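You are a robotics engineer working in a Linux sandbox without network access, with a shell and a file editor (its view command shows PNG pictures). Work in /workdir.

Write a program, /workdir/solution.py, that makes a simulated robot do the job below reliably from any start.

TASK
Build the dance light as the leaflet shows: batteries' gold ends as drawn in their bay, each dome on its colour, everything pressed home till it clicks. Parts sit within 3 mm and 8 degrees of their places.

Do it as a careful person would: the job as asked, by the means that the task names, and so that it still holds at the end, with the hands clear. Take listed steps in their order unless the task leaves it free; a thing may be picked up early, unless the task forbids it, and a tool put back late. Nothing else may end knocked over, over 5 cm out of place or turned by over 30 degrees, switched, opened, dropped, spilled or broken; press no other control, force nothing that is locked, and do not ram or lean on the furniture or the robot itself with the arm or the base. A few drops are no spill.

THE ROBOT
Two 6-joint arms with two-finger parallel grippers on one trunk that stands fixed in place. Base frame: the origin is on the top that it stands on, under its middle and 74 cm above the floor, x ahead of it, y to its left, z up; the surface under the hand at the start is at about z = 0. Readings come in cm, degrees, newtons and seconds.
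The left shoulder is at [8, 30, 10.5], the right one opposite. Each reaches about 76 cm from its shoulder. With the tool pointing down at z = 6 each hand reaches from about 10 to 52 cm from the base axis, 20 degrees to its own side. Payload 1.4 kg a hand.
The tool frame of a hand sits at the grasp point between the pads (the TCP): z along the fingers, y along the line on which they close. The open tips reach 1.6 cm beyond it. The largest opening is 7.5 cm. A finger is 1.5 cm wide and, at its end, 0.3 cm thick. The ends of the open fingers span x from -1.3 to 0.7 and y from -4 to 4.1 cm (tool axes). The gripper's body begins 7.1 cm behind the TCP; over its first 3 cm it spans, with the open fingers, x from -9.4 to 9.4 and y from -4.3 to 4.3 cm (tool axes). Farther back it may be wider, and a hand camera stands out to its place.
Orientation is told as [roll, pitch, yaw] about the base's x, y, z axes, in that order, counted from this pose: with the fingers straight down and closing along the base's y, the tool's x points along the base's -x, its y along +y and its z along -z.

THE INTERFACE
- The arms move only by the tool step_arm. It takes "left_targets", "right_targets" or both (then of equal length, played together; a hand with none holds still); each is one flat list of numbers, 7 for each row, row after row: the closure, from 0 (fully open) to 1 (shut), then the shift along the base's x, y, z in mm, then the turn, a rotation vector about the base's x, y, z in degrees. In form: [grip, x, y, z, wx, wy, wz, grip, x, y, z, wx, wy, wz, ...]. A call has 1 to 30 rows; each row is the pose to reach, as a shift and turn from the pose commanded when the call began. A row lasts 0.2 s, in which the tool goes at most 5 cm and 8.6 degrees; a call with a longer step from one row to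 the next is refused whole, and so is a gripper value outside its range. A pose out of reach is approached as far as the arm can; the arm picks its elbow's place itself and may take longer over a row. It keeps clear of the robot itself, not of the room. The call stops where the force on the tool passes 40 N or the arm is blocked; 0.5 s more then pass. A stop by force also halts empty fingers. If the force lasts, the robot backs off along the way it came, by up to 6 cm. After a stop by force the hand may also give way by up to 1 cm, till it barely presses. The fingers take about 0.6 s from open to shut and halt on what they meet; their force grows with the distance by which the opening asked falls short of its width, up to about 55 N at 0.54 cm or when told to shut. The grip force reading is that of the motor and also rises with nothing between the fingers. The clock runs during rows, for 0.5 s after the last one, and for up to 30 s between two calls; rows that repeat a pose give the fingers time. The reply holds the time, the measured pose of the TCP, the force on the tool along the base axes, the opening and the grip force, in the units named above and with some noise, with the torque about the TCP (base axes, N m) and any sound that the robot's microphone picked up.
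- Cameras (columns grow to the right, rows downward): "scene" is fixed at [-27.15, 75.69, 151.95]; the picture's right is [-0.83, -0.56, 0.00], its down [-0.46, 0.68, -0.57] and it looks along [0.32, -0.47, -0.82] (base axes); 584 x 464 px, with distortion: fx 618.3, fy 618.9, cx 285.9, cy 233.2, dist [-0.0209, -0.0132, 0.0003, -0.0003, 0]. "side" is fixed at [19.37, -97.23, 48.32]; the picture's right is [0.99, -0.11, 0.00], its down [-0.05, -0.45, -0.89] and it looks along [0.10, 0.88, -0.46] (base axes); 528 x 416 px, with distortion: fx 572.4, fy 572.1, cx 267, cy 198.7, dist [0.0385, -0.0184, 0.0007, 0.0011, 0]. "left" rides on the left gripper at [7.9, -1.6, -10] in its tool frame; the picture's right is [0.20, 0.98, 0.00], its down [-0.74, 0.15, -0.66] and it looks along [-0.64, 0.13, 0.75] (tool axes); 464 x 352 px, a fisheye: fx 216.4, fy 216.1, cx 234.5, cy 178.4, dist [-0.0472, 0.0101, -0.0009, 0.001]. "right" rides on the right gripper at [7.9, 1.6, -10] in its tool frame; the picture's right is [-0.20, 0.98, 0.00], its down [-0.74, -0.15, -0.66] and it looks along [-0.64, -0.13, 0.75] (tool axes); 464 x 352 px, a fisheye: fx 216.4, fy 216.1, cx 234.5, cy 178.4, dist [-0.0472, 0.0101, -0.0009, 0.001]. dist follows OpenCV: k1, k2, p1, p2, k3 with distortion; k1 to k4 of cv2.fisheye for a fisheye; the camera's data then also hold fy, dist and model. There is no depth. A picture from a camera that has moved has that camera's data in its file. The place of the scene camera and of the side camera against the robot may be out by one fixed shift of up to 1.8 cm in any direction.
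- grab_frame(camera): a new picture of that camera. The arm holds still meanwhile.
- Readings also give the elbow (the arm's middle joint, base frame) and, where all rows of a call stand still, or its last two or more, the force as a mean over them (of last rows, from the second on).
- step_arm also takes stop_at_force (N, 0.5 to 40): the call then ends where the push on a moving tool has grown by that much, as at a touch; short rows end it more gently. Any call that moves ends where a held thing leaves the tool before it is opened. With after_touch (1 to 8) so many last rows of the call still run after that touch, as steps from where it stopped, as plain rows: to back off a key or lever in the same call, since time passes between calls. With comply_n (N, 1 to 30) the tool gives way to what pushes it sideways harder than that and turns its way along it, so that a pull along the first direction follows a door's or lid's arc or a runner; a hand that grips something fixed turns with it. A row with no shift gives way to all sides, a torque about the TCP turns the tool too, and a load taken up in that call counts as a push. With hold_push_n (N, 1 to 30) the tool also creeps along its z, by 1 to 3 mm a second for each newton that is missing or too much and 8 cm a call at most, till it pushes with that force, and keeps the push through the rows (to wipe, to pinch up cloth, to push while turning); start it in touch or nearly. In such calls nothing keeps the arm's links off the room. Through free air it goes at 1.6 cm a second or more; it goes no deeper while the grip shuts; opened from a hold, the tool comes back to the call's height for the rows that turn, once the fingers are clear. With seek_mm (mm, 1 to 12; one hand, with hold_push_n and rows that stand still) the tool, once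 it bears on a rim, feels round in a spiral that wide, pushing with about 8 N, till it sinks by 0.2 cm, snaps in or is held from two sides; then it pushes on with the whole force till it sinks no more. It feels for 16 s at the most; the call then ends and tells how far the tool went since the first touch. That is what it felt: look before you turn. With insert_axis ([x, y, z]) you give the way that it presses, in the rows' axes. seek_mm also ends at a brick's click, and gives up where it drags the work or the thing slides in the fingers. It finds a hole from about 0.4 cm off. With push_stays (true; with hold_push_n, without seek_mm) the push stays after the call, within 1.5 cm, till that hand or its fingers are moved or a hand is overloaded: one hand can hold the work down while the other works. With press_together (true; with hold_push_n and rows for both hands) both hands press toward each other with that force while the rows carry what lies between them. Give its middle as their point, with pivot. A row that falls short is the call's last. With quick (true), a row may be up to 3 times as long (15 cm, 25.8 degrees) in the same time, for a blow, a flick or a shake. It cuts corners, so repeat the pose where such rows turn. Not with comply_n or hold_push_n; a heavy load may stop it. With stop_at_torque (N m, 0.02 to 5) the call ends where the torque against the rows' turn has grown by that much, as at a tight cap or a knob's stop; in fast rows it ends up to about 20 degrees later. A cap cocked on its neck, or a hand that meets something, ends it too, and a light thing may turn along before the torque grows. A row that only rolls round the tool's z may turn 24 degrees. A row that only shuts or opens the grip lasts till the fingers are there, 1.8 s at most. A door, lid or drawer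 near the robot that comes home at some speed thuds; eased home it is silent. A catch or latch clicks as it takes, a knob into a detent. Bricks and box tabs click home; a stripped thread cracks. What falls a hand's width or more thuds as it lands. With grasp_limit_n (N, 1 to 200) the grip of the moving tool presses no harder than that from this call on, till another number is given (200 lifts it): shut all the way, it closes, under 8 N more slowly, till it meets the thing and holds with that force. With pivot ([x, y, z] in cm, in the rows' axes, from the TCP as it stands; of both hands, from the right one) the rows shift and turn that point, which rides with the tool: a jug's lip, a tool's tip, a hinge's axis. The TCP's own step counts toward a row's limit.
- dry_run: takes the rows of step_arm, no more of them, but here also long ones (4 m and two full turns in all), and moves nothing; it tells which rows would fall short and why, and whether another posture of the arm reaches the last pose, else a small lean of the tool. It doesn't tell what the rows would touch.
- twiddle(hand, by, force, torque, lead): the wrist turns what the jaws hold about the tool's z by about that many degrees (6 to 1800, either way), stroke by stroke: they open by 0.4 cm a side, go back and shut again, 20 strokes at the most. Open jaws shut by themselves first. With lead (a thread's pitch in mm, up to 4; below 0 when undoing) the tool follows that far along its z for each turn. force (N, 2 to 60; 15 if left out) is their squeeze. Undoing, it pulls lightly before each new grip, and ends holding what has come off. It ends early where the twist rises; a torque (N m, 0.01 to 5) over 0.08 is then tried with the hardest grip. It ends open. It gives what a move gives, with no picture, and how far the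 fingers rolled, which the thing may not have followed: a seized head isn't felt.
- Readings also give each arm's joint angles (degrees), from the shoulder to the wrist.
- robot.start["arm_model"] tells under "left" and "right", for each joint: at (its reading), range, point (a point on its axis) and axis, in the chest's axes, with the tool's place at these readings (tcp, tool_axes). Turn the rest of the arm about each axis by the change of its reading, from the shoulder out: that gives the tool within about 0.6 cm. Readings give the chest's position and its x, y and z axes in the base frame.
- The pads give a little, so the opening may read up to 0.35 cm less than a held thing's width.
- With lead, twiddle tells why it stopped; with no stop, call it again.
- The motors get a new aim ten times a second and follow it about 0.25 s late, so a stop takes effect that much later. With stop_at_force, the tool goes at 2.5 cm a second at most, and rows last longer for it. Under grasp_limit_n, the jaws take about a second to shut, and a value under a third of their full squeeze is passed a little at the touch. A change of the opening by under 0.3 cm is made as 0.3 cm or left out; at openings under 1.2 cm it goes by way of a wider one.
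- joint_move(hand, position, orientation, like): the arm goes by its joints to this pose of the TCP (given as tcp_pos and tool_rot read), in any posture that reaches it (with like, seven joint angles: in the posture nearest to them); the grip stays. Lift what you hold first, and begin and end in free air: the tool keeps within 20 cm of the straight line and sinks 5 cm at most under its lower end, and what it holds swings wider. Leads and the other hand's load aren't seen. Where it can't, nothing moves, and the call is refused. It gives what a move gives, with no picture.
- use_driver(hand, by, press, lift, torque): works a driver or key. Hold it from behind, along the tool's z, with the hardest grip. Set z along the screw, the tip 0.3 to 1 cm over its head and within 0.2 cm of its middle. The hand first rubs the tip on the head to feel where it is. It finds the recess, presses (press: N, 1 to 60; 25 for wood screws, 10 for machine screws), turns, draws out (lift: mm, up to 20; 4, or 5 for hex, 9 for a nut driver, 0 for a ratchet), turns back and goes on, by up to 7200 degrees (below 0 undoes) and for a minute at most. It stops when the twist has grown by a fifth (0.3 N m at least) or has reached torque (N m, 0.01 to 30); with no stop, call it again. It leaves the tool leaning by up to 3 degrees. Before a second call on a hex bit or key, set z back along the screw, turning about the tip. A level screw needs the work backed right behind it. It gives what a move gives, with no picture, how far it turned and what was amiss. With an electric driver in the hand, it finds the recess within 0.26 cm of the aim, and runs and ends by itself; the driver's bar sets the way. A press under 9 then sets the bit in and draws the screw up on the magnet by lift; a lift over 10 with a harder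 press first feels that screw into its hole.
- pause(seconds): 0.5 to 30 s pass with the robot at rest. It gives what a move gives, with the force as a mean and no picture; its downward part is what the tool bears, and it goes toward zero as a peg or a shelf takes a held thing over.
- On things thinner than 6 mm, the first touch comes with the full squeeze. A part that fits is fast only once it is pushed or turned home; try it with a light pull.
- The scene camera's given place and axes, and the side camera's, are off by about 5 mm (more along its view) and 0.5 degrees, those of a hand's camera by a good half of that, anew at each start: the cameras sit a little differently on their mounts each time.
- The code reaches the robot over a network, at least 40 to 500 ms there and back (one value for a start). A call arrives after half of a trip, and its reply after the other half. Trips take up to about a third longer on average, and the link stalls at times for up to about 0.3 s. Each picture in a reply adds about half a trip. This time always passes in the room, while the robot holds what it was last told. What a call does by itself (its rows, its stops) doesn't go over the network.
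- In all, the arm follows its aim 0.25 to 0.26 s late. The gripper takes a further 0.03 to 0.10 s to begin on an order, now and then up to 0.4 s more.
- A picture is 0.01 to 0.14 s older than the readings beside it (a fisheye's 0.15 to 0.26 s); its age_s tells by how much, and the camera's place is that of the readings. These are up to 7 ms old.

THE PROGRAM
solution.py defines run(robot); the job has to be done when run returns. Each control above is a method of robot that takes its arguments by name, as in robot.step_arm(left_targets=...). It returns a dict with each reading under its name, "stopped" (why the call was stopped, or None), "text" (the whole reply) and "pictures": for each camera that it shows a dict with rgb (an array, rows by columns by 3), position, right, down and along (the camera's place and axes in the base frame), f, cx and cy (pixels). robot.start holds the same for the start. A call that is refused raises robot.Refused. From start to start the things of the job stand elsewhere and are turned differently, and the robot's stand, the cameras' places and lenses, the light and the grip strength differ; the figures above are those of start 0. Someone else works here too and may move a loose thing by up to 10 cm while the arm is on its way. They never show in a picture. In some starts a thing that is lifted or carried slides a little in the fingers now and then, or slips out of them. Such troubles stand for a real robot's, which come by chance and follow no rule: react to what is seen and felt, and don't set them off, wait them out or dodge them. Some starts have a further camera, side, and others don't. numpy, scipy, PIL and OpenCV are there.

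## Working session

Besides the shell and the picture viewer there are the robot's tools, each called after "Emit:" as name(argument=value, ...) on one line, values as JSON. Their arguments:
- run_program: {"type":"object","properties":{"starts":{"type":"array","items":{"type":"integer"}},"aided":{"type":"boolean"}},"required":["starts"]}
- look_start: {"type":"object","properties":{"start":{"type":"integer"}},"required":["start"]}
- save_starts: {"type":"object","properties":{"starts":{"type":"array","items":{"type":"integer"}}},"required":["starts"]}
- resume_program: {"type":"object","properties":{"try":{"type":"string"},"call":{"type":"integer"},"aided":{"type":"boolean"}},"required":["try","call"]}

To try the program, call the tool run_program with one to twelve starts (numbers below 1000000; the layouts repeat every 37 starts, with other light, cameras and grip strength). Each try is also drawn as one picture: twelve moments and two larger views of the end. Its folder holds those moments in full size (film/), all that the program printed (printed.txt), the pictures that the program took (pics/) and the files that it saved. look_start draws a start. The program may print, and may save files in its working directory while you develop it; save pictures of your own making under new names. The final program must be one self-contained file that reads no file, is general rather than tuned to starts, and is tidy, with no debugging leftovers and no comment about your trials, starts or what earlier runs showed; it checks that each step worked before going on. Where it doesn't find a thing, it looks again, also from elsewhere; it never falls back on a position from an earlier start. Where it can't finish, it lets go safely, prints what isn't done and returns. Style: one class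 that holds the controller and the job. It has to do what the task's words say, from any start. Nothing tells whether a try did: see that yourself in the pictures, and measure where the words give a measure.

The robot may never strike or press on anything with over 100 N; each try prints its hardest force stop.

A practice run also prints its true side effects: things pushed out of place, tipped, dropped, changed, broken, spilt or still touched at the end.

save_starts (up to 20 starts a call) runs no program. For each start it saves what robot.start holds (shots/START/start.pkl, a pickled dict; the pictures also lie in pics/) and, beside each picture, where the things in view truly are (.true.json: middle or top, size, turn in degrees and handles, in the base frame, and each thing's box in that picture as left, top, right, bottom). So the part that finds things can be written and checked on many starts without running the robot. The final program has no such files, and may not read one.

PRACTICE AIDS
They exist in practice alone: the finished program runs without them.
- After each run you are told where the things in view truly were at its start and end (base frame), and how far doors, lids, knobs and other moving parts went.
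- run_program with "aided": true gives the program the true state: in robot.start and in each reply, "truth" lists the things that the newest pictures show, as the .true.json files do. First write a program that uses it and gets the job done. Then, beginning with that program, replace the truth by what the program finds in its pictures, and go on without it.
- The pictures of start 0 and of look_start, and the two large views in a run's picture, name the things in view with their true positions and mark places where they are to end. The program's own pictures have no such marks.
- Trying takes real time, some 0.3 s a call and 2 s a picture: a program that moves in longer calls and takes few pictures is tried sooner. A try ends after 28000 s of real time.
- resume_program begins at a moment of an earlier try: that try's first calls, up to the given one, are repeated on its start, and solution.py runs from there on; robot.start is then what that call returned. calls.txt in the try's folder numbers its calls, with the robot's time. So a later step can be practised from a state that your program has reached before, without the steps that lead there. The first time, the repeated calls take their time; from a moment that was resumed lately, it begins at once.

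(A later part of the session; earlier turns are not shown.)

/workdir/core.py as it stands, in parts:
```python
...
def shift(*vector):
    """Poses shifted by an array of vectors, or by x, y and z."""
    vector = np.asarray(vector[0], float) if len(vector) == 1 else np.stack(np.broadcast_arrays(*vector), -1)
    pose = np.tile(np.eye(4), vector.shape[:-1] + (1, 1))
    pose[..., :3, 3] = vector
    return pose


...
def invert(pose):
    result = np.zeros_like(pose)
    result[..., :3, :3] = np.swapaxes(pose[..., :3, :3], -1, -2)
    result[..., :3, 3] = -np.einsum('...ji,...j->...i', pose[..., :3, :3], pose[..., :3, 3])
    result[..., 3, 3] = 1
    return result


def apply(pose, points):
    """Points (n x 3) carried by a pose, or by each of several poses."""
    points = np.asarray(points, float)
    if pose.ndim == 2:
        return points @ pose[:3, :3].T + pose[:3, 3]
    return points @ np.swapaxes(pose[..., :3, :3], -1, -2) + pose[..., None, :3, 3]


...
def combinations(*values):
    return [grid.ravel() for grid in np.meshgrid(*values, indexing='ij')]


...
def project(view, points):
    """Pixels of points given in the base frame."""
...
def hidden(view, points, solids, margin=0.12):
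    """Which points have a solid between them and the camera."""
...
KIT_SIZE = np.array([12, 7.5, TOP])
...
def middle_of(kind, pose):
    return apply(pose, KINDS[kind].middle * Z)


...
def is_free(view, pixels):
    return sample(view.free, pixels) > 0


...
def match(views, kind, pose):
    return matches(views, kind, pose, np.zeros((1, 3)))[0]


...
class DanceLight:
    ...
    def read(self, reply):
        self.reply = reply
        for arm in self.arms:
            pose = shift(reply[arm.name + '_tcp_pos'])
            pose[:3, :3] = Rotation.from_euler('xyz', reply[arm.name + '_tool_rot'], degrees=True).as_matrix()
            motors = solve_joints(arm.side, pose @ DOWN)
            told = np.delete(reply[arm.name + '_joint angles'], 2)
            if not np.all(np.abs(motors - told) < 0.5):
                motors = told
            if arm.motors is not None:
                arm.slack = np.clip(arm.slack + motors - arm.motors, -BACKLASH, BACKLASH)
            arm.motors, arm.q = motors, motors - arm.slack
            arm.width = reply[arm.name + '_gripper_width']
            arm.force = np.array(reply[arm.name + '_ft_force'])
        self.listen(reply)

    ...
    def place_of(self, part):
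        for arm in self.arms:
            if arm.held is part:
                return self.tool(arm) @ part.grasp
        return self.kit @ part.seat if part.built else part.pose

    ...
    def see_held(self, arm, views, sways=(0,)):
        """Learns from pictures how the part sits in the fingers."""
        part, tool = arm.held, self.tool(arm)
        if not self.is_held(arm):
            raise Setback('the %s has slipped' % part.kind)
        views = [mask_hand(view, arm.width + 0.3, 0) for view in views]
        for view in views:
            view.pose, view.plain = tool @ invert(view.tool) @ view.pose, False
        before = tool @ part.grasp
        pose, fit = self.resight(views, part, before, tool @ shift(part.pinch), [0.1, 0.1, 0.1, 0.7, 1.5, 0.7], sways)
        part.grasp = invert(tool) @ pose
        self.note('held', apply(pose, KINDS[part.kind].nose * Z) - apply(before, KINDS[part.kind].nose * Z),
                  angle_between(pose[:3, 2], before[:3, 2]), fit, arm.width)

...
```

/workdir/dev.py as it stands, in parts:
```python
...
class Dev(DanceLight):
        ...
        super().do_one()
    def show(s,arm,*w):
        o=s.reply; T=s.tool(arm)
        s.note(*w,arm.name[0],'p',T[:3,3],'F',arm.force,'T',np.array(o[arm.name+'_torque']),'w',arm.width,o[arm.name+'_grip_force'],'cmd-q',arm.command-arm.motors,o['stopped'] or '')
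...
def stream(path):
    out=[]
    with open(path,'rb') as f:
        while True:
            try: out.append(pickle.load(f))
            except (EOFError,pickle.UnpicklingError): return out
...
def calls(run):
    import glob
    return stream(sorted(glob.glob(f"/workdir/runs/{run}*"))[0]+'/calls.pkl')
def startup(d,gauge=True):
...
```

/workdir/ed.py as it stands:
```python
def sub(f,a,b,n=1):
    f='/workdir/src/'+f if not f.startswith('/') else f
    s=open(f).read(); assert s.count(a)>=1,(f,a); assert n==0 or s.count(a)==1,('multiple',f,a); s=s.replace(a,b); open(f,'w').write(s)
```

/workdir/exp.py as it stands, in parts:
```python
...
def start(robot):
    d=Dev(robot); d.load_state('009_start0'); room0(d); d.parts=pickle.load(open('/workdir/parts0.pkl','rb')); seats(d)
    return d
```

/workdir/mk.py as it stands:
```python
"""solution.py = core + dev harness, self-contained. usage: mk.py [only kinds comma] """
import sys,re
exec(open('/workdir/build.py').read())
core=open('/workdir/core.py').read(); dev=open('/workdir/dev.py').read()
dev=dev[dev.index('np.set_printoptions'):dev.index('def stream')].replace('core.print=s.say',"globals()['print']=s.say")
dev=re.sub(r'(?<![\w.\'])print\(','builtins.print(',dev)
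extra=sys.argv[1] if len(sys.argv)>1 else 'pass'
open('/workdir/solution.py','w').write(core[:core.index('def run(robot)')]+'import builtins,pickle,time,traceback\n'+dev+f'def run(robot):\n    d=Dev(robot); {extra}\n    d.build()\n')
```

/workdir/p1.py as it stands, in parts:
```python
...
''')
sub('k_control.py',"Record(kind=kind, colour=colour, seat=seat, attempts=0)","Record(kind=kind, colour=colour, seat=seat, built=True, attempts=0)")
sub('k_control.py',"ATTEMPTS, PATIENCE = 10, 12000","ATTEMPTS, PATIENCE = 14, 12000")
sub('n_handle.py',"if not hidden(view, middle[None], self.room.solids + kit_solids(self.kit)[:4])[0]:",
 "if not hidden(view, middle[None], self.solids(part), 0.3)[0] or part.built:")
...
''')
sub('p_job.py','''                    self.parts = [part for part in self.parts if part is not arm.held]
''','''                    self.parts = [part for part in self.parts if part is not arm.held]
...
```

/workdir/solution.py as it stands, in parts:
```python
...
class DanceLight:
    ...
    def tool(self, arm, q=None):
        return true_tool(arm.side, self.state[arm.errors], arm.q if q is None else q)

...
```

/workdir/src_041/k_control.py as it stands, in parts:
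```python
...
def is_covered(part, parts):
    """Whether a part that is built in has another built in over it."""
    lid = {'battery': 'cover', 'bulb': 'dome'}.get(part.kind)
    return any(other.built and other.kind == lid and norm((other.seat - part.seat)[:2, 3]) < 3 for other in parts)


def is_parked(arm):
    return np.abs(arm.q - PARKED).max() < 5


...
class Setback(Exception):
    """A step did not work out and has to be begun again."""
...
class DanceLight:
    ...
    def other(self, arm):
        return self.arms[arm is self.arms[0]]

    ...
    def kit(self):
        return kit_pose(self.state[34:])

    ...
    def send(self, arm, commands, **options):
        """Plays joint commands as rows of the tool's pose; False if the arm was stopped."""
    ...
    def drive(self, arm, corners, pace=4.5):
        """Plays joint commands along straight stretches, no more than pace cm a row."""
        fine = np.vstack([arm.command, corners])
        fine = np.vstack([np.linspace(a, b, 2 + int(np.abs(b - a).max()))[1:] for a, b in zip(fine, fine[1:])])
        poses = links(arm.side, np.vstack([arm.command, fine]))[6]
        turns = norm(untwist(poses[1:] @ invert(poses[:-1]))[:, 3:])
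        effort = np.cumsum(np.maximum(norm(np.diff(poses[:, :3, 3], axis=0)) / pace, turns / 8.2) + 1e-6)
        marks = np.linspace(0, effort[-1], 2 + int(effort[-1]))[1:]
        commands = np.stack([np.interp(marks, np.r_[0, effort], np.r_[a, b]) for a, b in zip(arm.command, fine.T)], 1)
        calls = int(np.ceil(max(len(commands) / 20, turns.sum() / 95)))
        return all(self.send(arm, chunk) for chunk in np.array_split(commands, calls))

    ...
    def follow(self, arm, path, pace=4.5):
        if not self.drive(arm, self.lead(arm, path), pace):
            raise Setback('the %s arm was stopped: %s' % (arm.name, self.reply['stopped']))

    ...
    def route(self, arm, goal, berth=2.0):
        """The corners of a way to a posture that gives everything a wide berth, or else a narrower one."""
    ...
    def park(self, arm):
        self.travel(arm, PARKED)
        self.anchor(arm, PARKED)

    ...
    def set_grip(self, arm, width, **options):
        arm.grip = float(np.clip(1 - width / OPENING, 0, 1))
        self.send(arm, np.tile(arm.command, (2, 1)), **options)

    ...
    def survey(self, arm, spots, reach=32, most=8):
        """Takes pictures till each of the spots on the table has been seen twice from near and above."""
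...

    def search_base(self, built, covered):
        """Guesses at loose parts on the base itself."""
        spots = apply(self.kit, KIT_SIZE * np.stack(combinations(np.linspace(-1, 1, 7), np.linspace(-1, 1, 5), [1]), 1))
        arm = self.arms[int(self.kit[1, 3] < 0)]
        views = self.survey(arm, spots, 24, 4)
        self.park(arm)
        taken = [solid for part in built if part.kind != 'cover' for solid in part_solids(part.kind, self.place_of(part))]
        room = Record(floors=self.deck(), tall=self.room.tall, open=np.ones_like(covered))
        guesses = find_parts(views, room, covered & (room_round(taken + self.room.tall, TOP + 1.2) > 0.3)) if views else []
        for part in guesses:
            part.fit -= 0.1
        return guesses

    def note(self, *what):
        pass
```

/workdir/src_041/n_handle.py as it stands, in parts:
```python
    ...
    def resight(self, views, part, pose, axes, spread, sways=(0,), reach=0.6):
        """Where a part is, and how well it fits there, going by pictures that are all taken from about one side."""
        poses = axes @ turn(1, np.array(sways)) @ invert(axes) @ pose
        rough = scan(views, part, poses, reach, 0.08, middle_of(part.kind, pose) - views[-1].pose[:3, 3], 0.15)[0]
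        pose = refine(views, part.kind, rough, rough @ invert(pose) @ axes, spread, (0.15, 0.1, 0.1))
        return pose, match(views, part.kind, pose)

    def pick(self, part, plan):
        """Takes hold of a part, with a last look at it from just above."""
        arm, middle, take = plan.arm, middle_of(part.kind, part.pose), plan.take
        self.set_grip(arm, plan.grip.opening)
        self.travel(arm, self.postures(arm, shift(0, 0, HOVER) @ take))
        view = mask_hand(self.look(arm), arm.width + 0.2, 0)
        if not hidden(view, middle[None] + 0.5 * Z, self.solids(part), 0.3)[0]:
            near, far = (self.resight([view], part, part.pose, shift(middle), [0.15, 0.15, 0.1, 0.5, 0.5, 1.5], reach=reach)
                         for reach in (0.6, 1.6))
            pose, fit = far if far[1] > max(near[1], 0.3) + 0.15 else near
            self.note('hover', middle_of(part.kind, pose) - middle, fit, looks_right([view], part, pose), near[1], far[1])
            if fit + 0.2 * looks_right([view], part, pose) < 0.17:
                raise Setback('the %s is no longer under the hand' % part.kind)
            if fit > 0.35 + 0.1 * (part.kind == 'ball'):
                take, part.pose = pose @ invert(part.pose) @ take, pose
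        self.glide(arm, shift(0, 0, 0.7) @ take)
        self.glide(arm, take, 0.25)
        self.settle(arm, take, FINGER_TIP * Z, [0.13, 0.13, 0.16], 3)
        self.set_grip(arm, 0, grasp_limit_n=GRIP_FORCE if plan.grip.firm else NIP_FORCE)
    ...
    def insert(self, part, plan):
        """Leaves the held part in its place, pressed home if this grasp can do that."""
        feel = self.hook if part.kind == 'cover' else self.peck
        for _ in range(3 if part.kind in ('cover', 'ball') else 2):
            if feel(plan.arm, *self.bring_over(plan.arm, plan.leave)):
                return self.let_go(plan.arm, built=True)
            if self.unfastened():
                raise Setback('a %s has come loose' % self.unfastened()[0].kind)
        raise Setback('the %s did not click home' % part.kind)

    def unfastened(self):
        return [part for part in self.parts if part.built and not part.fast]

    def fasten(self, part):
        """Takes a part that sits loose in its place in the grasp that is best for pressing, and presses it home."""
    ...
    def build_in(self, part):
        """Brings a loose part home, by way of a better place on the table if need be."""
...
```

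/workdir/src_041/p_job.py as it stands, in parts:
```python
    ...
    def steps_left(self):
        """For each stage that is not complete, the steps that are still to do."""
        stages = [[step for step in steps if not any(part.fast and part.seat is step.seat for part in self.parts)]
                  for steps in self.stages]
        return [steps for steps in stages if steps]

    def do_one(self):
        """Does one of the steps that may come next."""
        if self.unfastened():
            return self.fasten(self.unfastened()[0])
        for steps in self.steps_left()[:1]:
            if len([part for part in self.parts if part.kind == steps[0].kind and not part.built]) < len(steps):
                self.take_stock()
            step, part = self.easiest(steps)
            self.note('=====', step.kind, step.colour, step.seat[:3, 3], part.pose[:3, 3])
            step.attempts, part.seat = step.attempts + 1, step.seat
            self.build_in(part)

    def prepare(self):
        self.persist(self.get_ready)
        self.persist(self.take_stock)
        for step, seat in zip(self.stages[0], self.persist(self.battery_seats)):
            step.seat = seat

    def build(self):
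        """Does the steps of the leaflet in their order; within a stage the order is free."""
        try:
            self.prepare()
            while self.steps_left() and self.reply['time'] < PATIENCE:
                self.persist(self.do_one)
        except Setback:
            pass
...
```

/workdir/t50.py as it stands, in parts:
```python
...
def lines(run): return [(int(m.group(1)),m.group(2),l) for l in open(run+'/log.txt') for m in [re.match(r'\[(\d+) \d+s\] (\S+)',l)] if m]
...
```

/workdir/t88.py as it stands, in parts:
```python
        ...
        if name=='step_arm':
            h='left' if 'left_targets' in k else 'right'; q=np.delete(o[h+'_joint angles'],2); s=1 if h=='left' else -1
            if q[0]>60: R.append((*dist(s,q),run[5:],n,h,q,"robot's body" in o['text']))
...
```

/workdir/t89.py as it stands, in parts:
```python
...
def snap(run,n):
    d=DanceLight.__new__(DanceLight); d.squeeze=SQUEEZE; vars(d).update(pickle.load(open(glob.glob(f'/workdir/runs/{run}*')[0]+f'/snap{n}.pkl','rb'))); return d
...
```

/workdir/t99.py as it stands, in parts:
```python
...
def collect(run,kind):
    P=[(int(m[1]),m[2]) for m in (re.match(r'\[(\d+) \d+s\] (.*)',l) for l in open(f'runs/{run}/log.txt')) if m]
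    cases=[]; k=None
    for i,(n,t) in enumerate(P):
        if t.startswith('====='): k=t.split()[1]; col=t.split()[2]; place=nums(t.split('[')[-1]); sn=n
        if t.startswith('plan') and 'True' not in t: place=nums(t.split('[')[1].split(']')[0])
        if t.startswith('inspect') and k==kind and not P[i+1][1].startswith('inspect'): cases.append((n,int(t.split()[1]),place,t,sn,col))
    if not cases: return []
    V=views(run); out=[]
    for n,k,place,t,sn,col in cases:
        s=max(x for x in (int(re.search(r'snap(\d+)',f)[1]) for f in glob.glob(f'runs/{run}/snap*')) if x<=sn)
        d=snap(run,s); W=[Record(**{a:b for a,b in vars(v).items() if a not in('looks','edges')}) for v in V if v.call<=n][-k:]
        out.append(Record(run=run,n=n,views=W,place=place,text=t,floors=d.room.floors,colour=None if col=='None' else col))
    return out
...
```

View /workdir/v/a.png

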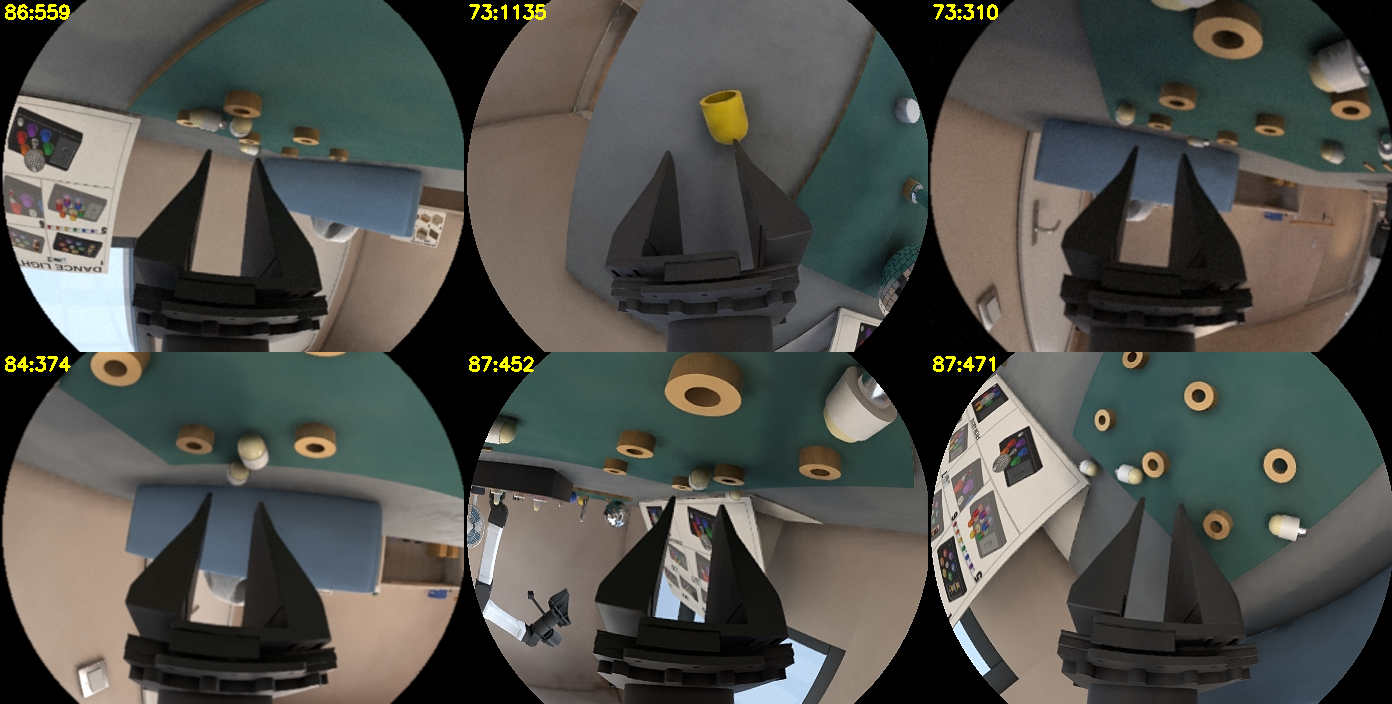

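```bash
cd /workdir && cat src/c_kitvision.py
```

```text
# ---------------------------------------------------------------- seeing the base

def camera_pose(picture):
    pose = shift(picture['position'])
    u, _, v = np.linalg.svd(np.c_[picture['right'], picture['down'], picture['along']])
    pose[:3, :3] = u @ v
    return pose


def make_view(picture):
    """A picture with its lens told as a polynomial in the ray's angle; `free` marks the pixels that show the room."""
    dist, rgb = picture['dist'], np.ascontiguousarray(picture['rgb'])
    free = np.zeros(rgb.shape[:2], np.uint8)
    free[3:-3, 3:-3] = 1
    if picture['model'] == 'fisheye':
        lens = np.r_[dist[::-1], 1]
        rows, columns = np.indices(free.shape)
        free[np.hypot(columns - free.shape[1] / 2, rows - free.shape[0] / 2) > 0.475 * free.shape[1]] = 0
    else:
        angle = np.linspace(0.01, 0.6, 40)
        flat = np.tan(angle)
        lens = np.polyfit(angle ** 2, flat * np.polyval([dist[4], dist[1], dist[0], 1], flat ** 2) / angle, 3)
    return Record(rgb=rgb, field=free, free=free, lens=lens, pose=camera_pose(picture), plain=True,
                  focal=np.array([picture['f'], picture['fy']]), centre=np.array([picture['cx'], picture['cy']]))


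def blank_out(view, points, grow=3):
    """Marks the outline of the points as hidden."""
    hull = cv2.convexHull(np.round(project(view, points)).astype(np.int32))
    cv2.fillConvexPoly(view.free, hull, 0)
    cv2.polylines(view.free, [hull], True, 0, 2 * grow + 1)


def mask_hand(view, width, grow=3):
    """The picture with the pixels marked that the gripper may hide."""
    masked = Record(**{**vars(view), 'free': view.field.copy()})
    for sign in (1, -1):
        blank_out(masked, apply(view.tool, finger_points(width, sign)), grow)
    blank_out(masked, apply(view.tool, np.stack(combinations((-10, 1), (-4.6, 0, 4.6), (-7, -10)), 1)))
    return masked


def is_free(view, pixels):
    return sample(view.free, pixels) > 0


def table_greys(view):
    """The tints that the camera gives to the grey table in front of the robot."""
    pixels = project(view, np.stack(combinations(np.arange(10, 45, 3), np.arange(-30, 31, 3), [0]), 1))
    colours = sample(view.rgb, pixels)[is_free(view, pixels)] + 1.0
    tints = colours / colours.mean(1, keepdims=True)
    return tints[(np.abs(tints - 1) < [0.18, 0.06, 0.18]).all(1) & (colours.mean(1) > 55)]


def balanced(view):
    """The picture without its grain and the camera's colour cast."""
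    return cv2.GaussianBlur(view.rgb, (0, 0), 0.8).astype(np.float32) / view.cast


def colour_masks(view, least=0.5):
    """The pixels that have each of the six colours."""
    hsv = cv2.cvtColor(balanced(view) / 255, cv2.COLOR_RGB2HSV)
    hue, saturation, value = np.moveaxis(hsv, -1, 0)
    return {colour: ((hue - low) % 360 < (high - low) % 360) & (value > 0.2) & (view.free > 0)
            & (saturation > {'orange': 0.6, 'yellow': 0.5}.get(colour, least)) for colour, (low, high) in HUES.items()}


def blobs(view, mask, height):
    """Patches of a mask, each with its place on a level plane and the area that it turns to the camera."""
    found = []
    for contour in cv2.findContours(mask.astype(np.uint8), cv2.RETR_EXTERNAL, cv2.CHAIN_APPROX_NONE)[0]:
        hull = cv2.convexHull(contour)
        moments = cv2.moments(hull)
        if moments['m00'] > 6:
            pixel = np.array([moments['m10'], moments['m01']]) / moments['m00']
            place = on_level(view, pixel, height)
            scale = view.focal[0] / norm(place - view.pose[:3, 3])
            found.append(Record(pixel=pixel, place=place, area=moments['m00'] / scale ** 2, hull=hull[:, 0]))
    return found


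def find_kit(view, domed):
    """The rough pose of the base from the ring of colours, and the pixels of the discs that were matched."""
    spots = [[blob for blob in blobs(view, mask, TOP + 1.4 * (colour in domed)) if 2 < blob.area < 22]
             for colour, mask in colour_masks(view).items()]
    best = (3.0, None, None)
    for i, j in zip(*np.triu_indices(6, 1)):
        for a in spots[i]:
            for b in spots[j]:
                span, ideal = b.place - a.place, SOCKETS[j] - SOCKETS[i]
                scale = norm(span) / norm(ideal)
                if not 0.75 < scale < 1.3:
                    continue
                spin = turn(2, heading(span) - heading(ideal))
                places = a.place + scale * apply(spin, SOCKETS - SOCKETS[i])
                matches, score = {}, 0
                for k, candidates in enumerate(spots):
                    misses = [norm((blob.place - places[k])[:2]) for blob in candidates]
                    if misses and min(misses) < 1.5:
                        matches[k] = candidates[int(np.argmin(misses))].pixel
                        score += 1 - 0.3 * min(misses)
                if score > best[0]:
                    best = (score, shift(*places.mean(0)[:2], 0) @ spin @ shift(-HUB[0], 0, 0), matches)
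    return best[1:]


def find_edges(image, pixels, normals, reach):
    """Where along each normal the image falls most steeply, and how steeply."""
    steps = np.arange(-reach - 1, reach + 1.01, 0.25)
    profile = sample(image, pixels[:, None] + steps[:, None] * normals[:, None])
    fall = -4 * gaussian_filter1d(profile, 3, axis=1, order=1, mode='nearest')
    peak = fall[:, 4:-4].argmax(1) + 4
    before, top, after = (fall[np.arange(len(peak)), peak + k] for k in (-1, 0, 1))
    return steps[peak] + 0.25 * np.clip((before - after) / (2 * (before - 2 * top + after) - 1e-9), -1, 1), top


def about_hub(six):
    return shift(HUB) @ twist(six) @ shift(-HUB)


def align_to_spots(view, kit, matches, domed):
    """The camera's pose in the base's own axes that puts the matched colours where they are seen."""
    start = invert(kit) @ view.pose
    points = np.array([SOCKETS[k] + 1.4 * Z * (list(HUES)[k] in domed) for k in matches])
    pixels = np.array(list(matches.values()))

    def misfit(six):
        return np.r_[(project(moved(view, about_hub(six) @ start), points) - pixels).ravel() / 1.5, six[:3], six[3:] / 3]
    return about_hub(least_squares(misfit, np.zeros(6), loss='soft_l1').x) @ start


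def fit_discs(view, camera, solids):
    """Refines the camera's pose in the base's own axes on the rims of the coloured discs.

    Gives the pose and its covariance, or None where too little of the rims is found.
    """
    outward = np.tile(circle(1, 0, 48), (6, 1))
    points = np.repeat(SOCKETS, 48, 0) + DISC_RADIUS * outward
    seen = ~hidden(moved(view, camera), points, solids) & is_free(view, project(moved(view, camera), points))
    points, outward = points[seen], outward[seen]
    if len(points) < 40:
        return None
    rgb = view.rgb.astype(np.float32)
    chroma = rgb.max(2) - rgb.min(2)
    for reach in (6, 3, 2):
        here = moved(view, camera)
        pixels = project(here, points)
        tangent = project(here, points + 0.01 * np.cross(Z, outward)) - pixels
        normals = unit(tangent[:, ::-1] * [1, -1])
        across = 100 * ((project(here, points + 0.01 * outward) - pixels) * normals).sum(1)
        normals *= np.sign(across)[:, None]
        offsets, strength = find_edges(chroma, pixels, normals, reach)
        good = (strength > 8) & (np.abs(across) > 3)
        edges = (pixels + offsets[:, None] * normals)[good]

        def misfit(x):
            rims = project(moved(view, about_hub(x) @ camera), points[good])
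            return np.r_[(((rims - edges) * normals[good]).sum(1) + x[6]) / 0.2, x[:3], x[3:6] / 3, x[6]]
        fit = least_squares(misfit, np.zeros(7), loss='cauchy')
        camera = about_hub(fit.x) @ camera
    fitting = (np.abs(fit.fun[:-7]) < 3).sum()
    if fitting < max(35, 0.55 * (np.abs(across) > 3).sum()):
        return None
    return camera, 4 * np.linalg.inv(fit.jac.T @ fit.jac)[:6, :6]


# ---------------------------------------------------------------- where the hands truly are

# What is unknown about an arm: the zeros of its joints, the place and tilt of its foot, and its camera's seat.
ARM_SPREAD = np.r_[1, 1, 1, 2.5, 2.5, 2.5, 0.7, 0.7, 0.7, 0.7, 0.7, 0.3, 0.3, 0.3, 0.3, 0.3, 0.3]
ARM_NOISE = np.array([0.04, 0.04, 0.04, 0.12, 0.12, 0.12])


def foot(side, errors):
    return shift(6, 30 * side, 0) @ twist(np.r_[errors[6:11], 0]) @ shift(-6, -30 * side, 0)


def true_tool(side, errors, q):
    """Where the tool is at given joint readings."""
    return foot(side, errors) @ links(side, q + errors[:6] + droop(side, q))[6]


def readings_for(side, errors, tool):
    """The joint readings at which the tool is truly at the given poses."""
    q = solve_joints(side, invert(foot(side, errors)) @ tool) - errors[:6]
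    return q - droop(side, q)


def kit_pose(three):
    return shift(three[0], three[1], 0) @ turn(2, three[2]) @ shift(-HUB[0], 0, 0)


def jacobian(function, x, step=1e-3):
    value = function(x)
    return np.stack([(function(x + step * e) - value) / step for e in np.eye(len(x))], 1)
```

```bash
cd /workdir && cat src/e_room.py
```

```text
# ---------------------------------------------------------------- seeing the room

CELL = 0.25
CELLS = np.stack(np.meshgrid(np.arange(0, 84, CELL), np.arange(-72, 72, CELL), indexing='ij'), -1)
MAT_SIZE = np.array([29.4, 21.0])
LEAFLET_SIZE, LEAFLET_LEAN = (42, 30), 27
TUB_SIZE, HEAP, WOOD_HEIGHT = np.array([30, 21, 9]), (10, 6.5, 6), 0.8


def clarity(view, points, pixels=None):
    """How well a picture shows points on the table: best from near and above."""
    away = view.pose[:3, 3] - points
    return (30 * np.maximum(away[..., 2], 0) / norm(away) ** 2) ** 3 * is_free(view, project(view, points) if pixels is None else pixels)


def clearest(views, place):
    """The two or three pictures that show a place best."""
    marks = np.array([clarity(view, np.r_[place, 1] + circle(1.5, 0, 4)).min() for view in views])
    return [views[k] for rank, k in enumerate(np.argsort(-marks)[:3]) if marks[k] >= (0, 0.03, 0.2)[rank] * marks.max()]


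def overhead(views, height, *names, backdrop=None):
    """Maps of a level plane: how well each cell is seen, and how much it has of each of the named looks.

    With a backdrop, only what is seen against its cells counts.
    """
    points = np.dstack([CELLS, np.broadcast_to(height, CELLS.shape[:2])]).astype(np.float32)
    seen, maps = 1e-3, [0] * len(names)
    for view in views:
        pixels, eye = project(view, points), view.pose[:3, 3]
        weight = np.float32(clarity(view, points, pixels))
        if backdrop is not None:
            weight *= at_cells(backdrop, points + (points - eye) * points[..., 2:] / (eye[2] - points[..., 2:]))
        seen = seen + weight
        maps = [total + weight * look_at(view, name, pixels) for total, name in zip(maps, names)]
    return [seen] + [total / seen for total in maps]


def mean_over(chart, size):
    """The mean of a map over a rectangle round each cell."""
    cells = 2 * np.round(np.array(size) / CELL / 2).astype(int) + 1
    return cv2.blur(np.float32(chart), (int(cells[1]), int(cells[0])), borderType=cv2.BORDER_CONSTANT)


def peaks(chart, apart, least, most):
    """The places of a map's highest peaks."""
    chart, found = chart.copy(), []
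    while len(found) < most and chart.max() > least:
        found.append(CELLS[np.unravel_index(chart.argmax(), chart.shape)])
        chart[norm(CELLS - found[-1]) < apart] = 0
    return found


def at_cells(chart, places):
    return sample(np.float32(chart), ((places[..., :2] - CELLS[0, 0]) / CELL)[..., ::-1])


def patches(mask, least):
    """The upright rectangles (middle, half size) round a map's patches that cover at least so much."""
    stats = cv2.connectedComponentsWithStats(np.uint8(mask))[2][1:]
    return [(CELLS[0, 0] + CELL * (np.array([top, left]) + np.array([rows - 1, columns - 1]) / 2),
             CELL * np.array([rows, columns]) / 2) for left, top, columns, rows, area in stats if area * CELL ** 2 > least]


def room_round(solids, height):
    """How far each cell of a level plane is from the solids."""
    points = np.dstack([CELLS, np.broadcast_to(height, CELLS.shape[:2])])
    return np.min([distance(solid, points) for solid in solids], 0)


def ground(floors, places):
    """The height at the places of the table, or of the highest of some level blocks on it."""
    return np.max([(np.abs((places[..., :2] - floor.pose[:2, 3]) @ floor.pose[:2, :2]) < floor.half[:2]).all(-1)
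                   * (floor.pose[2, 3] + floor.half[2]) for floor in floors], 0)


def map_room(views, covered):
    """The mats, the leaflet, the tub and the wall, and which cells are open table, besides those that the base covers."""
    mat = overhead(views, MAT, 'mat')[1]
    mats = peaks(mean_over(mat, MAT_SIZE), MAT_SIZE[0], 0.4, 2)
    if len(mats) < 2:
        return None

    seen, paper, table = overhead(views, 0, 'paper', 'table')
    strip = mean_over(paper, (1.5, LEAFLET_SIZE[0]))
    behind_mats = np.abs(CELLS[..., 0] - mats[0][0] - MAT_SIZE[0] / 2) < MAT_SIZE[0] / 2
    foot = peaks((np.roll(strip, -3, 0) - np.roll(strip, 4, 0)) * behind_mats, 1, 0.25, 1)
    if not foot:
        return None
    x, y, yaw = combinations(np.arange(-1.5, 1.6, CELL), np.arange(-6, 6.1, 0.5), np.arange(-10, 11))
    feet = shift(foot[0][0] + x, foot[0][1] + y, 0) @ turn(2, yaw)
    inside = np.stack(combinations((0.4, 0.9), np.linspace(-0.49, 0.49, 40) * LEAFLET_SIZE[0], [0]), 1)
    foot = feet[(at_cells(paper, apply(feet, inside)) - at_cells(paper, apply(feet, inside - 1.3 * X))).sum(1).argmax()]
    behind = (CELLS - foot[:2, 3]) @ foot[:2, 0]
    paper = overhead(views, np.clip(behind / np.tan(np.radians(LEAFLET_LEAN)), 0, 20), 'paper')[1]
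    feet = foot @ shift(0, np.arange(-10, 10.1, CELL), 0)
    margins = np.stack(combinations(np.arange(0.5, 6, 0.5), (-1, 1), [0]), 1)
    inner, outer = (at_cells(paper, apply(feet, margins * [1, LEAFLET_SIZE[0] / 2 + out, 1])) for out in (-0.6, 0.6))
    foot = feet[((inner - outer).mean(1) + at_cells(paper, apply(feet, inside)).mean(1)).argmax()]
    tall = [box(foot @ turn(1, LEAFLET_LEAN) @ shift(10, 0, LEAFLET_SIZE[1] / 2),
                (10.2, LEAFLET_SIZE[0] / 2 + 0.5, LEAFLET_SIZE[1] / 2 + 0.5))]

    tub = np.minimum(*(overhead(views, height, 'tub')[1] for height in (0, TUB_SIZE[2])))
    inner, rim, outer = (mean_over(tub, TUB_SIZE[:2] + more) * np.prod(TUB_SIZE[:2] + more) for more in (-4, 0, 4))
    for middle in peaks(rim - 0.7 * inner - 1.5 * (outer - rim), 1, 25, 1):
        tall += [box(shift(*middle, TUB_SIZE[2] / 2), TUB_SIZE / 2 + 0.9, 1.5), box(shift(*middle, TUB_SIZE[2]), HEAP)]

    beside = np.abs(np.abs(CELLS[0, :, 1] - foot[1, 3]) - LEAFLET_SIZE[0] / 2 - 18) < 10
    rows = np.average(table[:, beside], 1, seen[:, beside]) > 0.4
    wall = foot[0, 3] + np.clip(CELLS[rows, 0, 0].max(initial=0) - foot[0, 3], 15, 21)  # the leaflet leans toward it
    tall.append(box(shift(wall + 10, 0, 30), (10, 90, 30)))

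    bare = cv2.morphologyEx(np.uint8((table + mat > 0.5) | covered), cv2.MORPH_CLOSE, np.ones((41, 41), np.uint8)) > 0
    floors = [box(shift(*middle, MAT / 2), (*MAT_SIZE / 2, MAT / 2)) for middle in mats]
    return Record(floors=floors, tall=tall, solids=floors + tall,
                  open=bare & (room_round(tall + ROBOT_FEET, 0.1) > 0.3) & (CELLS[..., 0] > 5))


def find_wood(views, room, parts):
    """The wooden rings, rails and holders on the mats."""
    wood = (overhead(views, MAT + 0.6, 'wood')[1] > 0.4) & (mean_over(ground(room.floors, CELLS), (1.5, 1.5)) > 0.99 * MAT)
    for part in parts:
        if part.kind in ('battery', 'dome', 'ball'):
            wood &= norm(CELLS - part.pose[:2, 3]) > 0.5 + np.abs(skin(part.kind, 8) @ part.pose[:2, :3].T).max()
    return [box(shift(*middle, MAT + WOOD_HEIGHT / 2), (*half, WOOD_HEIGHT / 2), half.min())
            for middle, half in patches(wood, 0.4)]


def cover_chart(edges):
    """How much like the outline of the cover a map's edges are round each cell."""
    points = np.stack(combinations(*[np.arange(-28, 29) * CELL] * 2, [0]), 1)
    best = 0
    for yaw in range(0, 180, 6):
        away = distance(box(turn(2, yaw), PLATE * [1, 1, 100]), points).reshape(57, 57)
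        rim, inner = np.abs(away) < 0.3, (away < -0.6) & (away > -1.6)
        best = np.maximum(best, cv2.filter2D(np.float32(edges), -1, np.float32(rim / rim.sum() - inner / inner.sum())))
    return best


def levels_near(floors, place):
    """The heights of what a part near a place may rest on."""
    return np.unique(ground(floors, place[:2] + circle(2, 0, 8)[:, :2]))


def guess_part(views, room, kind, colour, place, reach):
    """The part that might be near a place; its fit is above zero if it is likely to be there.

    Pictures from far apart may not quite agree on where it is, so each may also count alone.
    """
    part, levels = Record(kind=kind, colour=colour, seat=None, built=False, fast=False), levels_near(room.floors, place)
    part.pose, part.fit, _ = locate(views, part, place, levels, reach, 30)
    if part.fit < KINDS[kind].least + 0.1 and len(views) > 1:
        pose = locate(views[:1], part, place, levels, reach + 0.4, 30)[0]
        alone = np.mean([merit_of([view], part, scan([view], part, [pose], 1.5, 0.12)[0]) for view in views]) - 0.15
        if alone > part.fit:
            part.pose, part.fit = pose, alone
    unusual = kind in (('battery', 'bulb') if part.pose[2, 2] > 0.9 else ('spindle',))
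    part.fit -= KINDS[kind].least + 0.15 * unusual
    return part


def find_parts(views, room, where):
    """Guesses at the parts that rest on the given cells."""
    level = ground(room.floors, CELLS)
    *colours, gold, pale, wood, mat, table, edges = overhead(
        views, level + 1.2, *HUES, 'gold', 'pale', 'wood', 'mat', 'table', 'glitter', backdrop=room.open)[1:]
    flat = overhead(views, level + 0.3, 'edge', backdrop=room.open)[1]
    glitter = mean_over(overhead(views, level + 4.2, 'glitter')[1], (5, 5)) * (room_round(room.tall, 3.75) > 3)
    odd = mean_over(0.5 * edges + 0.5 * np.where(level > 0, 1 - mat, 1 - table) - wood, (1.5, 1.5))
    odd *= (mean_over(room.open, (6, 6)) > 0.99) * (1 - 3 * np.abs(mean_over(level, (3, 3)) - level))
    # What to look for: kinds, colour, a map of where they may be, its least peak, how many peaks, and how far off.
    searches = [(['dome'], colour, mean_over(chart, (2, 2)), 0.35, 3, 1.0) for colour, chart in zip(HUES, colours)]
    searches += [(['battery'], None, mean_over(gold, (1.5, 1.5)), 0.25, 6, 2.2),
                 (['ball'], None, glitter, 0.3, 3, 3.0),
                 (['cover'], None, cover_chart(flat), 0.25, 6, 1.2),
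                 (['bulb', 'knob'], None, mean_over(pale, (1, 1)), 0.25, 16, 0.8),
                 (['spindle'], None, odd, 0.5, 14, 1.2)]
    found, space = [], 9.0 * (where & room.open & (norm(np.abs(CELLS) - SHOULDER[:2]) < REACH))
    for kinds, colour, chart, least, most, reach in searches:
        margin = 0.3 if 'bulb' in kinds else 0.9
        for place in peaks(chart * (space > margin), 1.3 * max(reach, KINDS[kinds[0]].width), least, most):
            if at_cells(space, place) > margin:
                guesses = [guess_part(clearest(views, place), room, kind, colour, place, reach) for kind in kinds]
                DEBUG.extend((part.kind, colour, place, at_cells(chart, place).round(2), round(float(part.fit), 2), middle_of(part.kind, part.pose), part.pose[:3, 2]) for part in guesses)
                guesses = [part for part in guesses if part.fit > -0.2 and at_cells(space, middle_of(part.kind, part.pose)) > 0.1]
                found += guesses
                for part in guesses:
                    if part.fit > 0.1:
                        space = np.minimum(space, room_round(part_solids(part.kind, part.pose), middle_of(part.kind, part.pose)[2]))
    return found
DEBUG = []


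def choose_parts(built, guesses):
    """The best of the guesses that are not in each other's way, as many as the kit has besides the built parts."""
    def overlap(part, other):
        return clearance(middle_of(part.kind, part.pose)[None, None], np.zeros(1), part_solids(other.kind, other.pose))[0] < 0.3
    loose = []
    for part in sorted(guesses, key=lambda part: -part.fit):
        if (len(alike(built + loose, part)) < WANTED.get(part.kind, 1)
                and not any(overlap(part, other) or overlap(other, part) for other in loose)):
            loose.append(part)
    return loose


def gold_side(view, kit, seat):
    """Above zero if the battery drawn on the bay's floor at a seat has its gold end toward the base's y."""
    total = 0
    for sign in (1, -1):
        points = apply(kit, np.stack(combinations(BAY[0] + np.array([-0.5, 0, 0.5]), seat + sign * np.array([0.9, 1.3, 1.7]),
                                                  [BAY[2]]), 1))
        pixels = project(view, points)
        colours = sample(view.rgb, pixels)[is_free(view, pixels) & ~hidden(view, points, kit_solids(kit))]
        if len(colours) < 6:
            return 0
        total += sign * warmth(colours.mean(0))
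    return total
```

```bash
cd /workdir && export OMP_NUM_THREADS=1; python3 - <<'E'
from dev import *
import glob,re
for d in sorted(glob.glob('runs/0[2-4]*')):
    try: L=open(d+'/log.txt').read()
    except: continue
    if 'left the tool' not in L and 'slipped' not in L: continue
    C=stream(d+'/calls.pkl'); lines=L.split('\n')
    for i,l in enumerate(lines):
        if 'left the tool' in l or 'has slipped' in l:
            n=int(re.match(r'\[(\d+)',l).group(1))
            kind=[x for x in lines[:i] if '=====' in x or '] fasten' in x]; shut=[x for x in lines[:i] if '] shut' in x]
            c=[c for c in C if c[0]<=n and 'time' in c[3]][-1]; h='left' if 'left_targets' in c[2] else 'right'
            print(d[5:],n,kind[-1].split()[3] if kind else '',re.sub(' +',' ',shut[-1]) if shut else '',np.array(c[3][h+'_tcp_pos']),c[3].get('heard') or '')
E
```

```text
027_start10 98 battery [95 189s] shut 2.48 [ 0.02 -0.01 0.7 ] [29.13  7.43 10.58] 
034_start52 103 battery [99 192s] shut 2.47 [ 0.01 -0.07 0.73] [24.95 13.09 11.29] 
036_start57 936 ball [933 1922s] shut 1.89 [-0.12 0.08 0.8 ] [38.08 -3.83 16.95] 
036_start57 1030 ball [1027 2114s] shut 1.89 [-0.05 0.01 0.93] [ 38.72 -46.98  14.63] 
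036_start60 1140 ball [1137 2367s] shut 1.87 [ 0.09 -0.04 1.16] [ 48.99 -24.63   9.64] 
041_start85 658 bulb [657 1220s] shut 2.16 [-0.33 0.22 1.78] [44.17 46.38  2.87] 
041_start88 482 bulb [478 847s] shut 1.24 [-0.16 0.15 1.58] [42.57  2.96  5.57] 
```

```bash
cd /workdir && python3 - <<'E'
from ed import sub
sub('k_control.py', "np.diff(poses[:, :3, 3], axis=0)) / pace, turns / 8.2) + 1e-6)", "np.diff(poses[:, :3, 3], axis=0)) / pace, turns / 7.6) + 1e-6)")
sub('k_control.py', """        calls = int(np.ceil(max(len(commands) / 20, turns.sum() / 95)))
        return all(self.send(arm, chunk) for chunk in np.array_split(commands, calls))""",
"""        rows = 12 if turns.sum() > 90 else 20  # beyond a quarter turn, a step counts for more than it truly turns
        return all(self.send(arm, chunk) for chunk in np.array_split(commands, -(-len(commands) // rows)))""")
sub('n_handle.py', """            near, far = (self.resight([view], part, part.pose, shift(middle), [0.15, 0.15, 0.1, 0.5, 0.5, 1.5], reach=reach)
                         for reach in (0.6, 1.6))
            pose, fit = far if far[1] > max(near[1], 0.3) + 0.15 else near
""", """            near, far = (self.resight([view], part, part.pose, shift(middle), [0.15, 0.15, 0.1, 0.5, 0.5, 1.5], reach=reach)
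                         for reach in (0.6, 1.6))
            pose, fit = far if near[1] < 0.33 and far[1] > 0.48 else near
""")
sub('k_control.py', '''    def search_base(self, built, covered):
        """Guesses at loose parts on the base itself."""
        spots = apply(self.kit, KIT_SIZE * np.stack(combinations(np.linspace(-1, 1, 7), np.linspace(-1, 1, 5), [1]), 1))
        arm = self.arms[int(self.kit[1, 3] < 0)]
        views = self.survey(arm, spots, 24, 4)
        self.park(arm)
''', '''    def survey_base(self, reach):
        spots = apply(self.kit, KIT_SIZE * np.stack(combinations(np.linspace(-1, 1, 7), np.linspace(-1, 1, 5), [1]), 1))
        arm = self.arms[int(self.kit[1, 3] < 0)]
        views = self.survey(arm, spots, reach, 4)
        self.park(arm)
        return views

    def search_base(self, built, covered):
        """Guesses at loose parts on the base itself."""
        views = self.survey_base(24)
''')
sub('p_job.py', '''        if self.unfastened():
            return self.fasten(self.unfastened()[0])
        for steps in self.steps_left()[:1]:
            if len(''', '''        if self.unfastened():
            self.fasten(self.unfastened()[0])
        elif self.steps_left():
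            steps = self.steps_left()[0]
            if len(''')
sub('p_job.py', '''            self.build_in(part)

''', '''            self.build_in(part)
        if not self.steps_left():
            self.review()

    def review(self):
        """Looks the light over. A part that is plainly not in its place has to be found and built in anew."""
        views = self.survey_base(28)
        for part in [part for part in self.parts if part.kind != 'spindle' and not is_covered(part, self.parts)]:
            pose, solids = self.place_of(part), self.solids(part)
            top = middle_of(part.kind, pose)[None] + 0.8 * Z
            fits = [self.resight([view], part, pose, pose, [0.15, 0.15, 0.1, 0.5, 0.5, 0.5])[1] for view in views
                    if is_free(view, project(view, top))[0] and not hidden(view, top, solids, 0.6)[0]]
            self.note('review', part.kind, part.colour, np.array(fits))

''')
E
cat >> dev.py <<'E'
E
python3 - <<'E'
s=open('/workdir/dev.py').read()
s=s.replace("    def show(s,arm,*w):","""    drops=(); dropping=False
    def stress(s,n,kinds=('battery','cover','bulb','bulb','dome','dome','knob','spindle','ball')):
        s.dr=np.random.default_rng(int(abs(s.robot.start['left_tcp_pos'][0]*1e4+s.robot.start['right_tcp_pos'][1]*1e6)))
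        s.drops=[[str(k),int(s.dr.integers(0,{'battery':2,'bulb':6,'dome':6}.get(k,1)))] for k in s.dr.choice(kinds,n,replace=False)]
        s.note('DROPS',s.drops)
    def bring_over(s,arm,leave):
        for d in s.drops:
            if d[0]==arm.held.kind and d[1]==sum(p.built for p in s.parts if p.kind==d[0]): s.dropping=True; s.drops.remove(d); break
        return super().bring_over(arm,leave)
    def travel(s,arm,goal):
        if not (s.dropping and arm.held): return super().travel(arm,goal)
        s.dropping=False; other=s.other(arm)
        if not is_parked(other): s.park(other)
        way=s.route(arm,goal); u=min(1,s.dr.uniform(.55,1.3))
        for c in way[:-1]: s.follow(arm,[c],3)
        s.follow(arm,[arm.q+u*(way[-1]-arm.q)],3)
        s.note('DROP',arm.held.kind,u,apply(invert(s.kit),s.place_of(arm.held)[:3,3]),s.place_of(arm.held)[:3,3])
        s.set_grip(arm,min(7.5,arm.width+1.6)); s.set_grip(arm,0)
        raise Setback('DROP '+arm.held.kind)
    def show(s,arm,*w):""")
open('/workdir/dev.py','w').write(s)
E
python3 mk.py "d.limit=6000; d.stress(2)" && export OMP_NUM_THREADS=1 && cat t89.py && python3 - <<'E'
from t89 import *
import glob,re
n=max(int(re.findall(r'snap(\d+)',f)[0]) for f in glob.glob('runs/041_start73/snap*'))
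d=snap('041_start73',n)
print([ (p.kind,p.built) for p in d.parts if not p.built])
# review offline on the last views of the run
V=[v for v in views('041_start73')][-4:]
for p in d.parts:
    if not p.built: p.built=True; p.seat=d.stages[-1][0].seat
d.survey_base=lambda r: V
d.note=print
d.review()
E
```

```text
"""plan from a snapshot: t89.py RUN N kind"""
from dev import *
import glob
def snap(run,n):
    d=DanceLight.__new__(DanceLight); d.squeeze=SQUEEZE; vars(d).update(pickle.load(open(glob.glob(f'/workdir/runs/{run}*')[0]+f'/snap{n}.pkl','rb'))); return d
if __name__=='__main__':
    d=snap(sys.argv[1],sys.argv[2]); steps=d.steps_left()[0]; step,part=d.easiest(steps); part.seat=step.seat
    print(part.kind,part.pose[:3,3],part.pose[:3,2],{k:round(float(v[1].max()),1) for k,v in d.ends(part,part.pose,d.arms).items()})
    p=d.plan(part,d.arms); print(p.arm.name,p.score,p.grip.width,p.take[:3,2],p.take[:3,1],p.rest)
[('ball', False)]
review dome orange []
review knob None [0.23 0.71 0.23 0.85]
review dome yellow []
review dome blue []
review dome red []
review ball None [ 0.04  0.66 -0.05]
review dome green []
review cover None [0.72 0.93 0.7  0.86]
review dome purple []
```

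```bash
cd /workdir && python3 - <<'E'
from ed import sub
sub('p_job.py', "top = middle_of(part.kind, pose)[None] + 0.8 * Z", "top = middle_of(part.kind, pose)[None] + 2 * Z")
E
python3 mk.py "d.limit=6000; d.stress(2)" && export OMP_NUM_THREADS=1 && python3 - <<'E'
from t89 import *
import glob,re
n=max(int(re.findall(r'snap(\d+)',f)[0]) for f in glob.glob('runs/041_start73/snap*'))
d=snap('041_start73',n)
V=[v for v in views('041_start73')][-4:]
for p in d.parts:
    if not p.built: p.built=True; p.seat=d.stages[-1][0].seat
d.survey_base=lambda r: V
d.note=print
d.review()
# viewpoints that the review would use
del d.survey_base
d.tour=lambda arm,Q: (print(apply(invert(d.kit),(d.tool(arm,np.array(Q))@arm.seat)[:,:3,3])),[])[1]
d.park=lambda a:None
d.survey_base(28)
E
tail -5 solution.py
```

```text
review dome orange [0.77 0.45 0.78 0.81]
review knob None [0.71 0.85]
review dome yellow [0.78 0.7  0.78]
review dome blue []
review dome red [0.72 0.71]
review ball None [ 0.04  0.66 -0.05]
review dome green [0.57 0.52]
review cover None [0.72 0.93 0.7  0.86]
review dome purple [0.42 0.46]
[[ 5.65  9.56 29.71]
 [-9.36  7.67 27.39]
 [-2.82 17.73 28.23]]
        s.state,s.covariance,A,n=pickle.load(open(f'/workdir/runs/{run}/state.pkl','rb'))
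        for a,x in zip(s.arms,A): a.seat,a.slack,a.command,a.play,a.grip=x; a.q=a.motors-a.slack
def run(robot):
    d=Dev(robot); d.limit=6000; d.stress(2)
    d.build()
```

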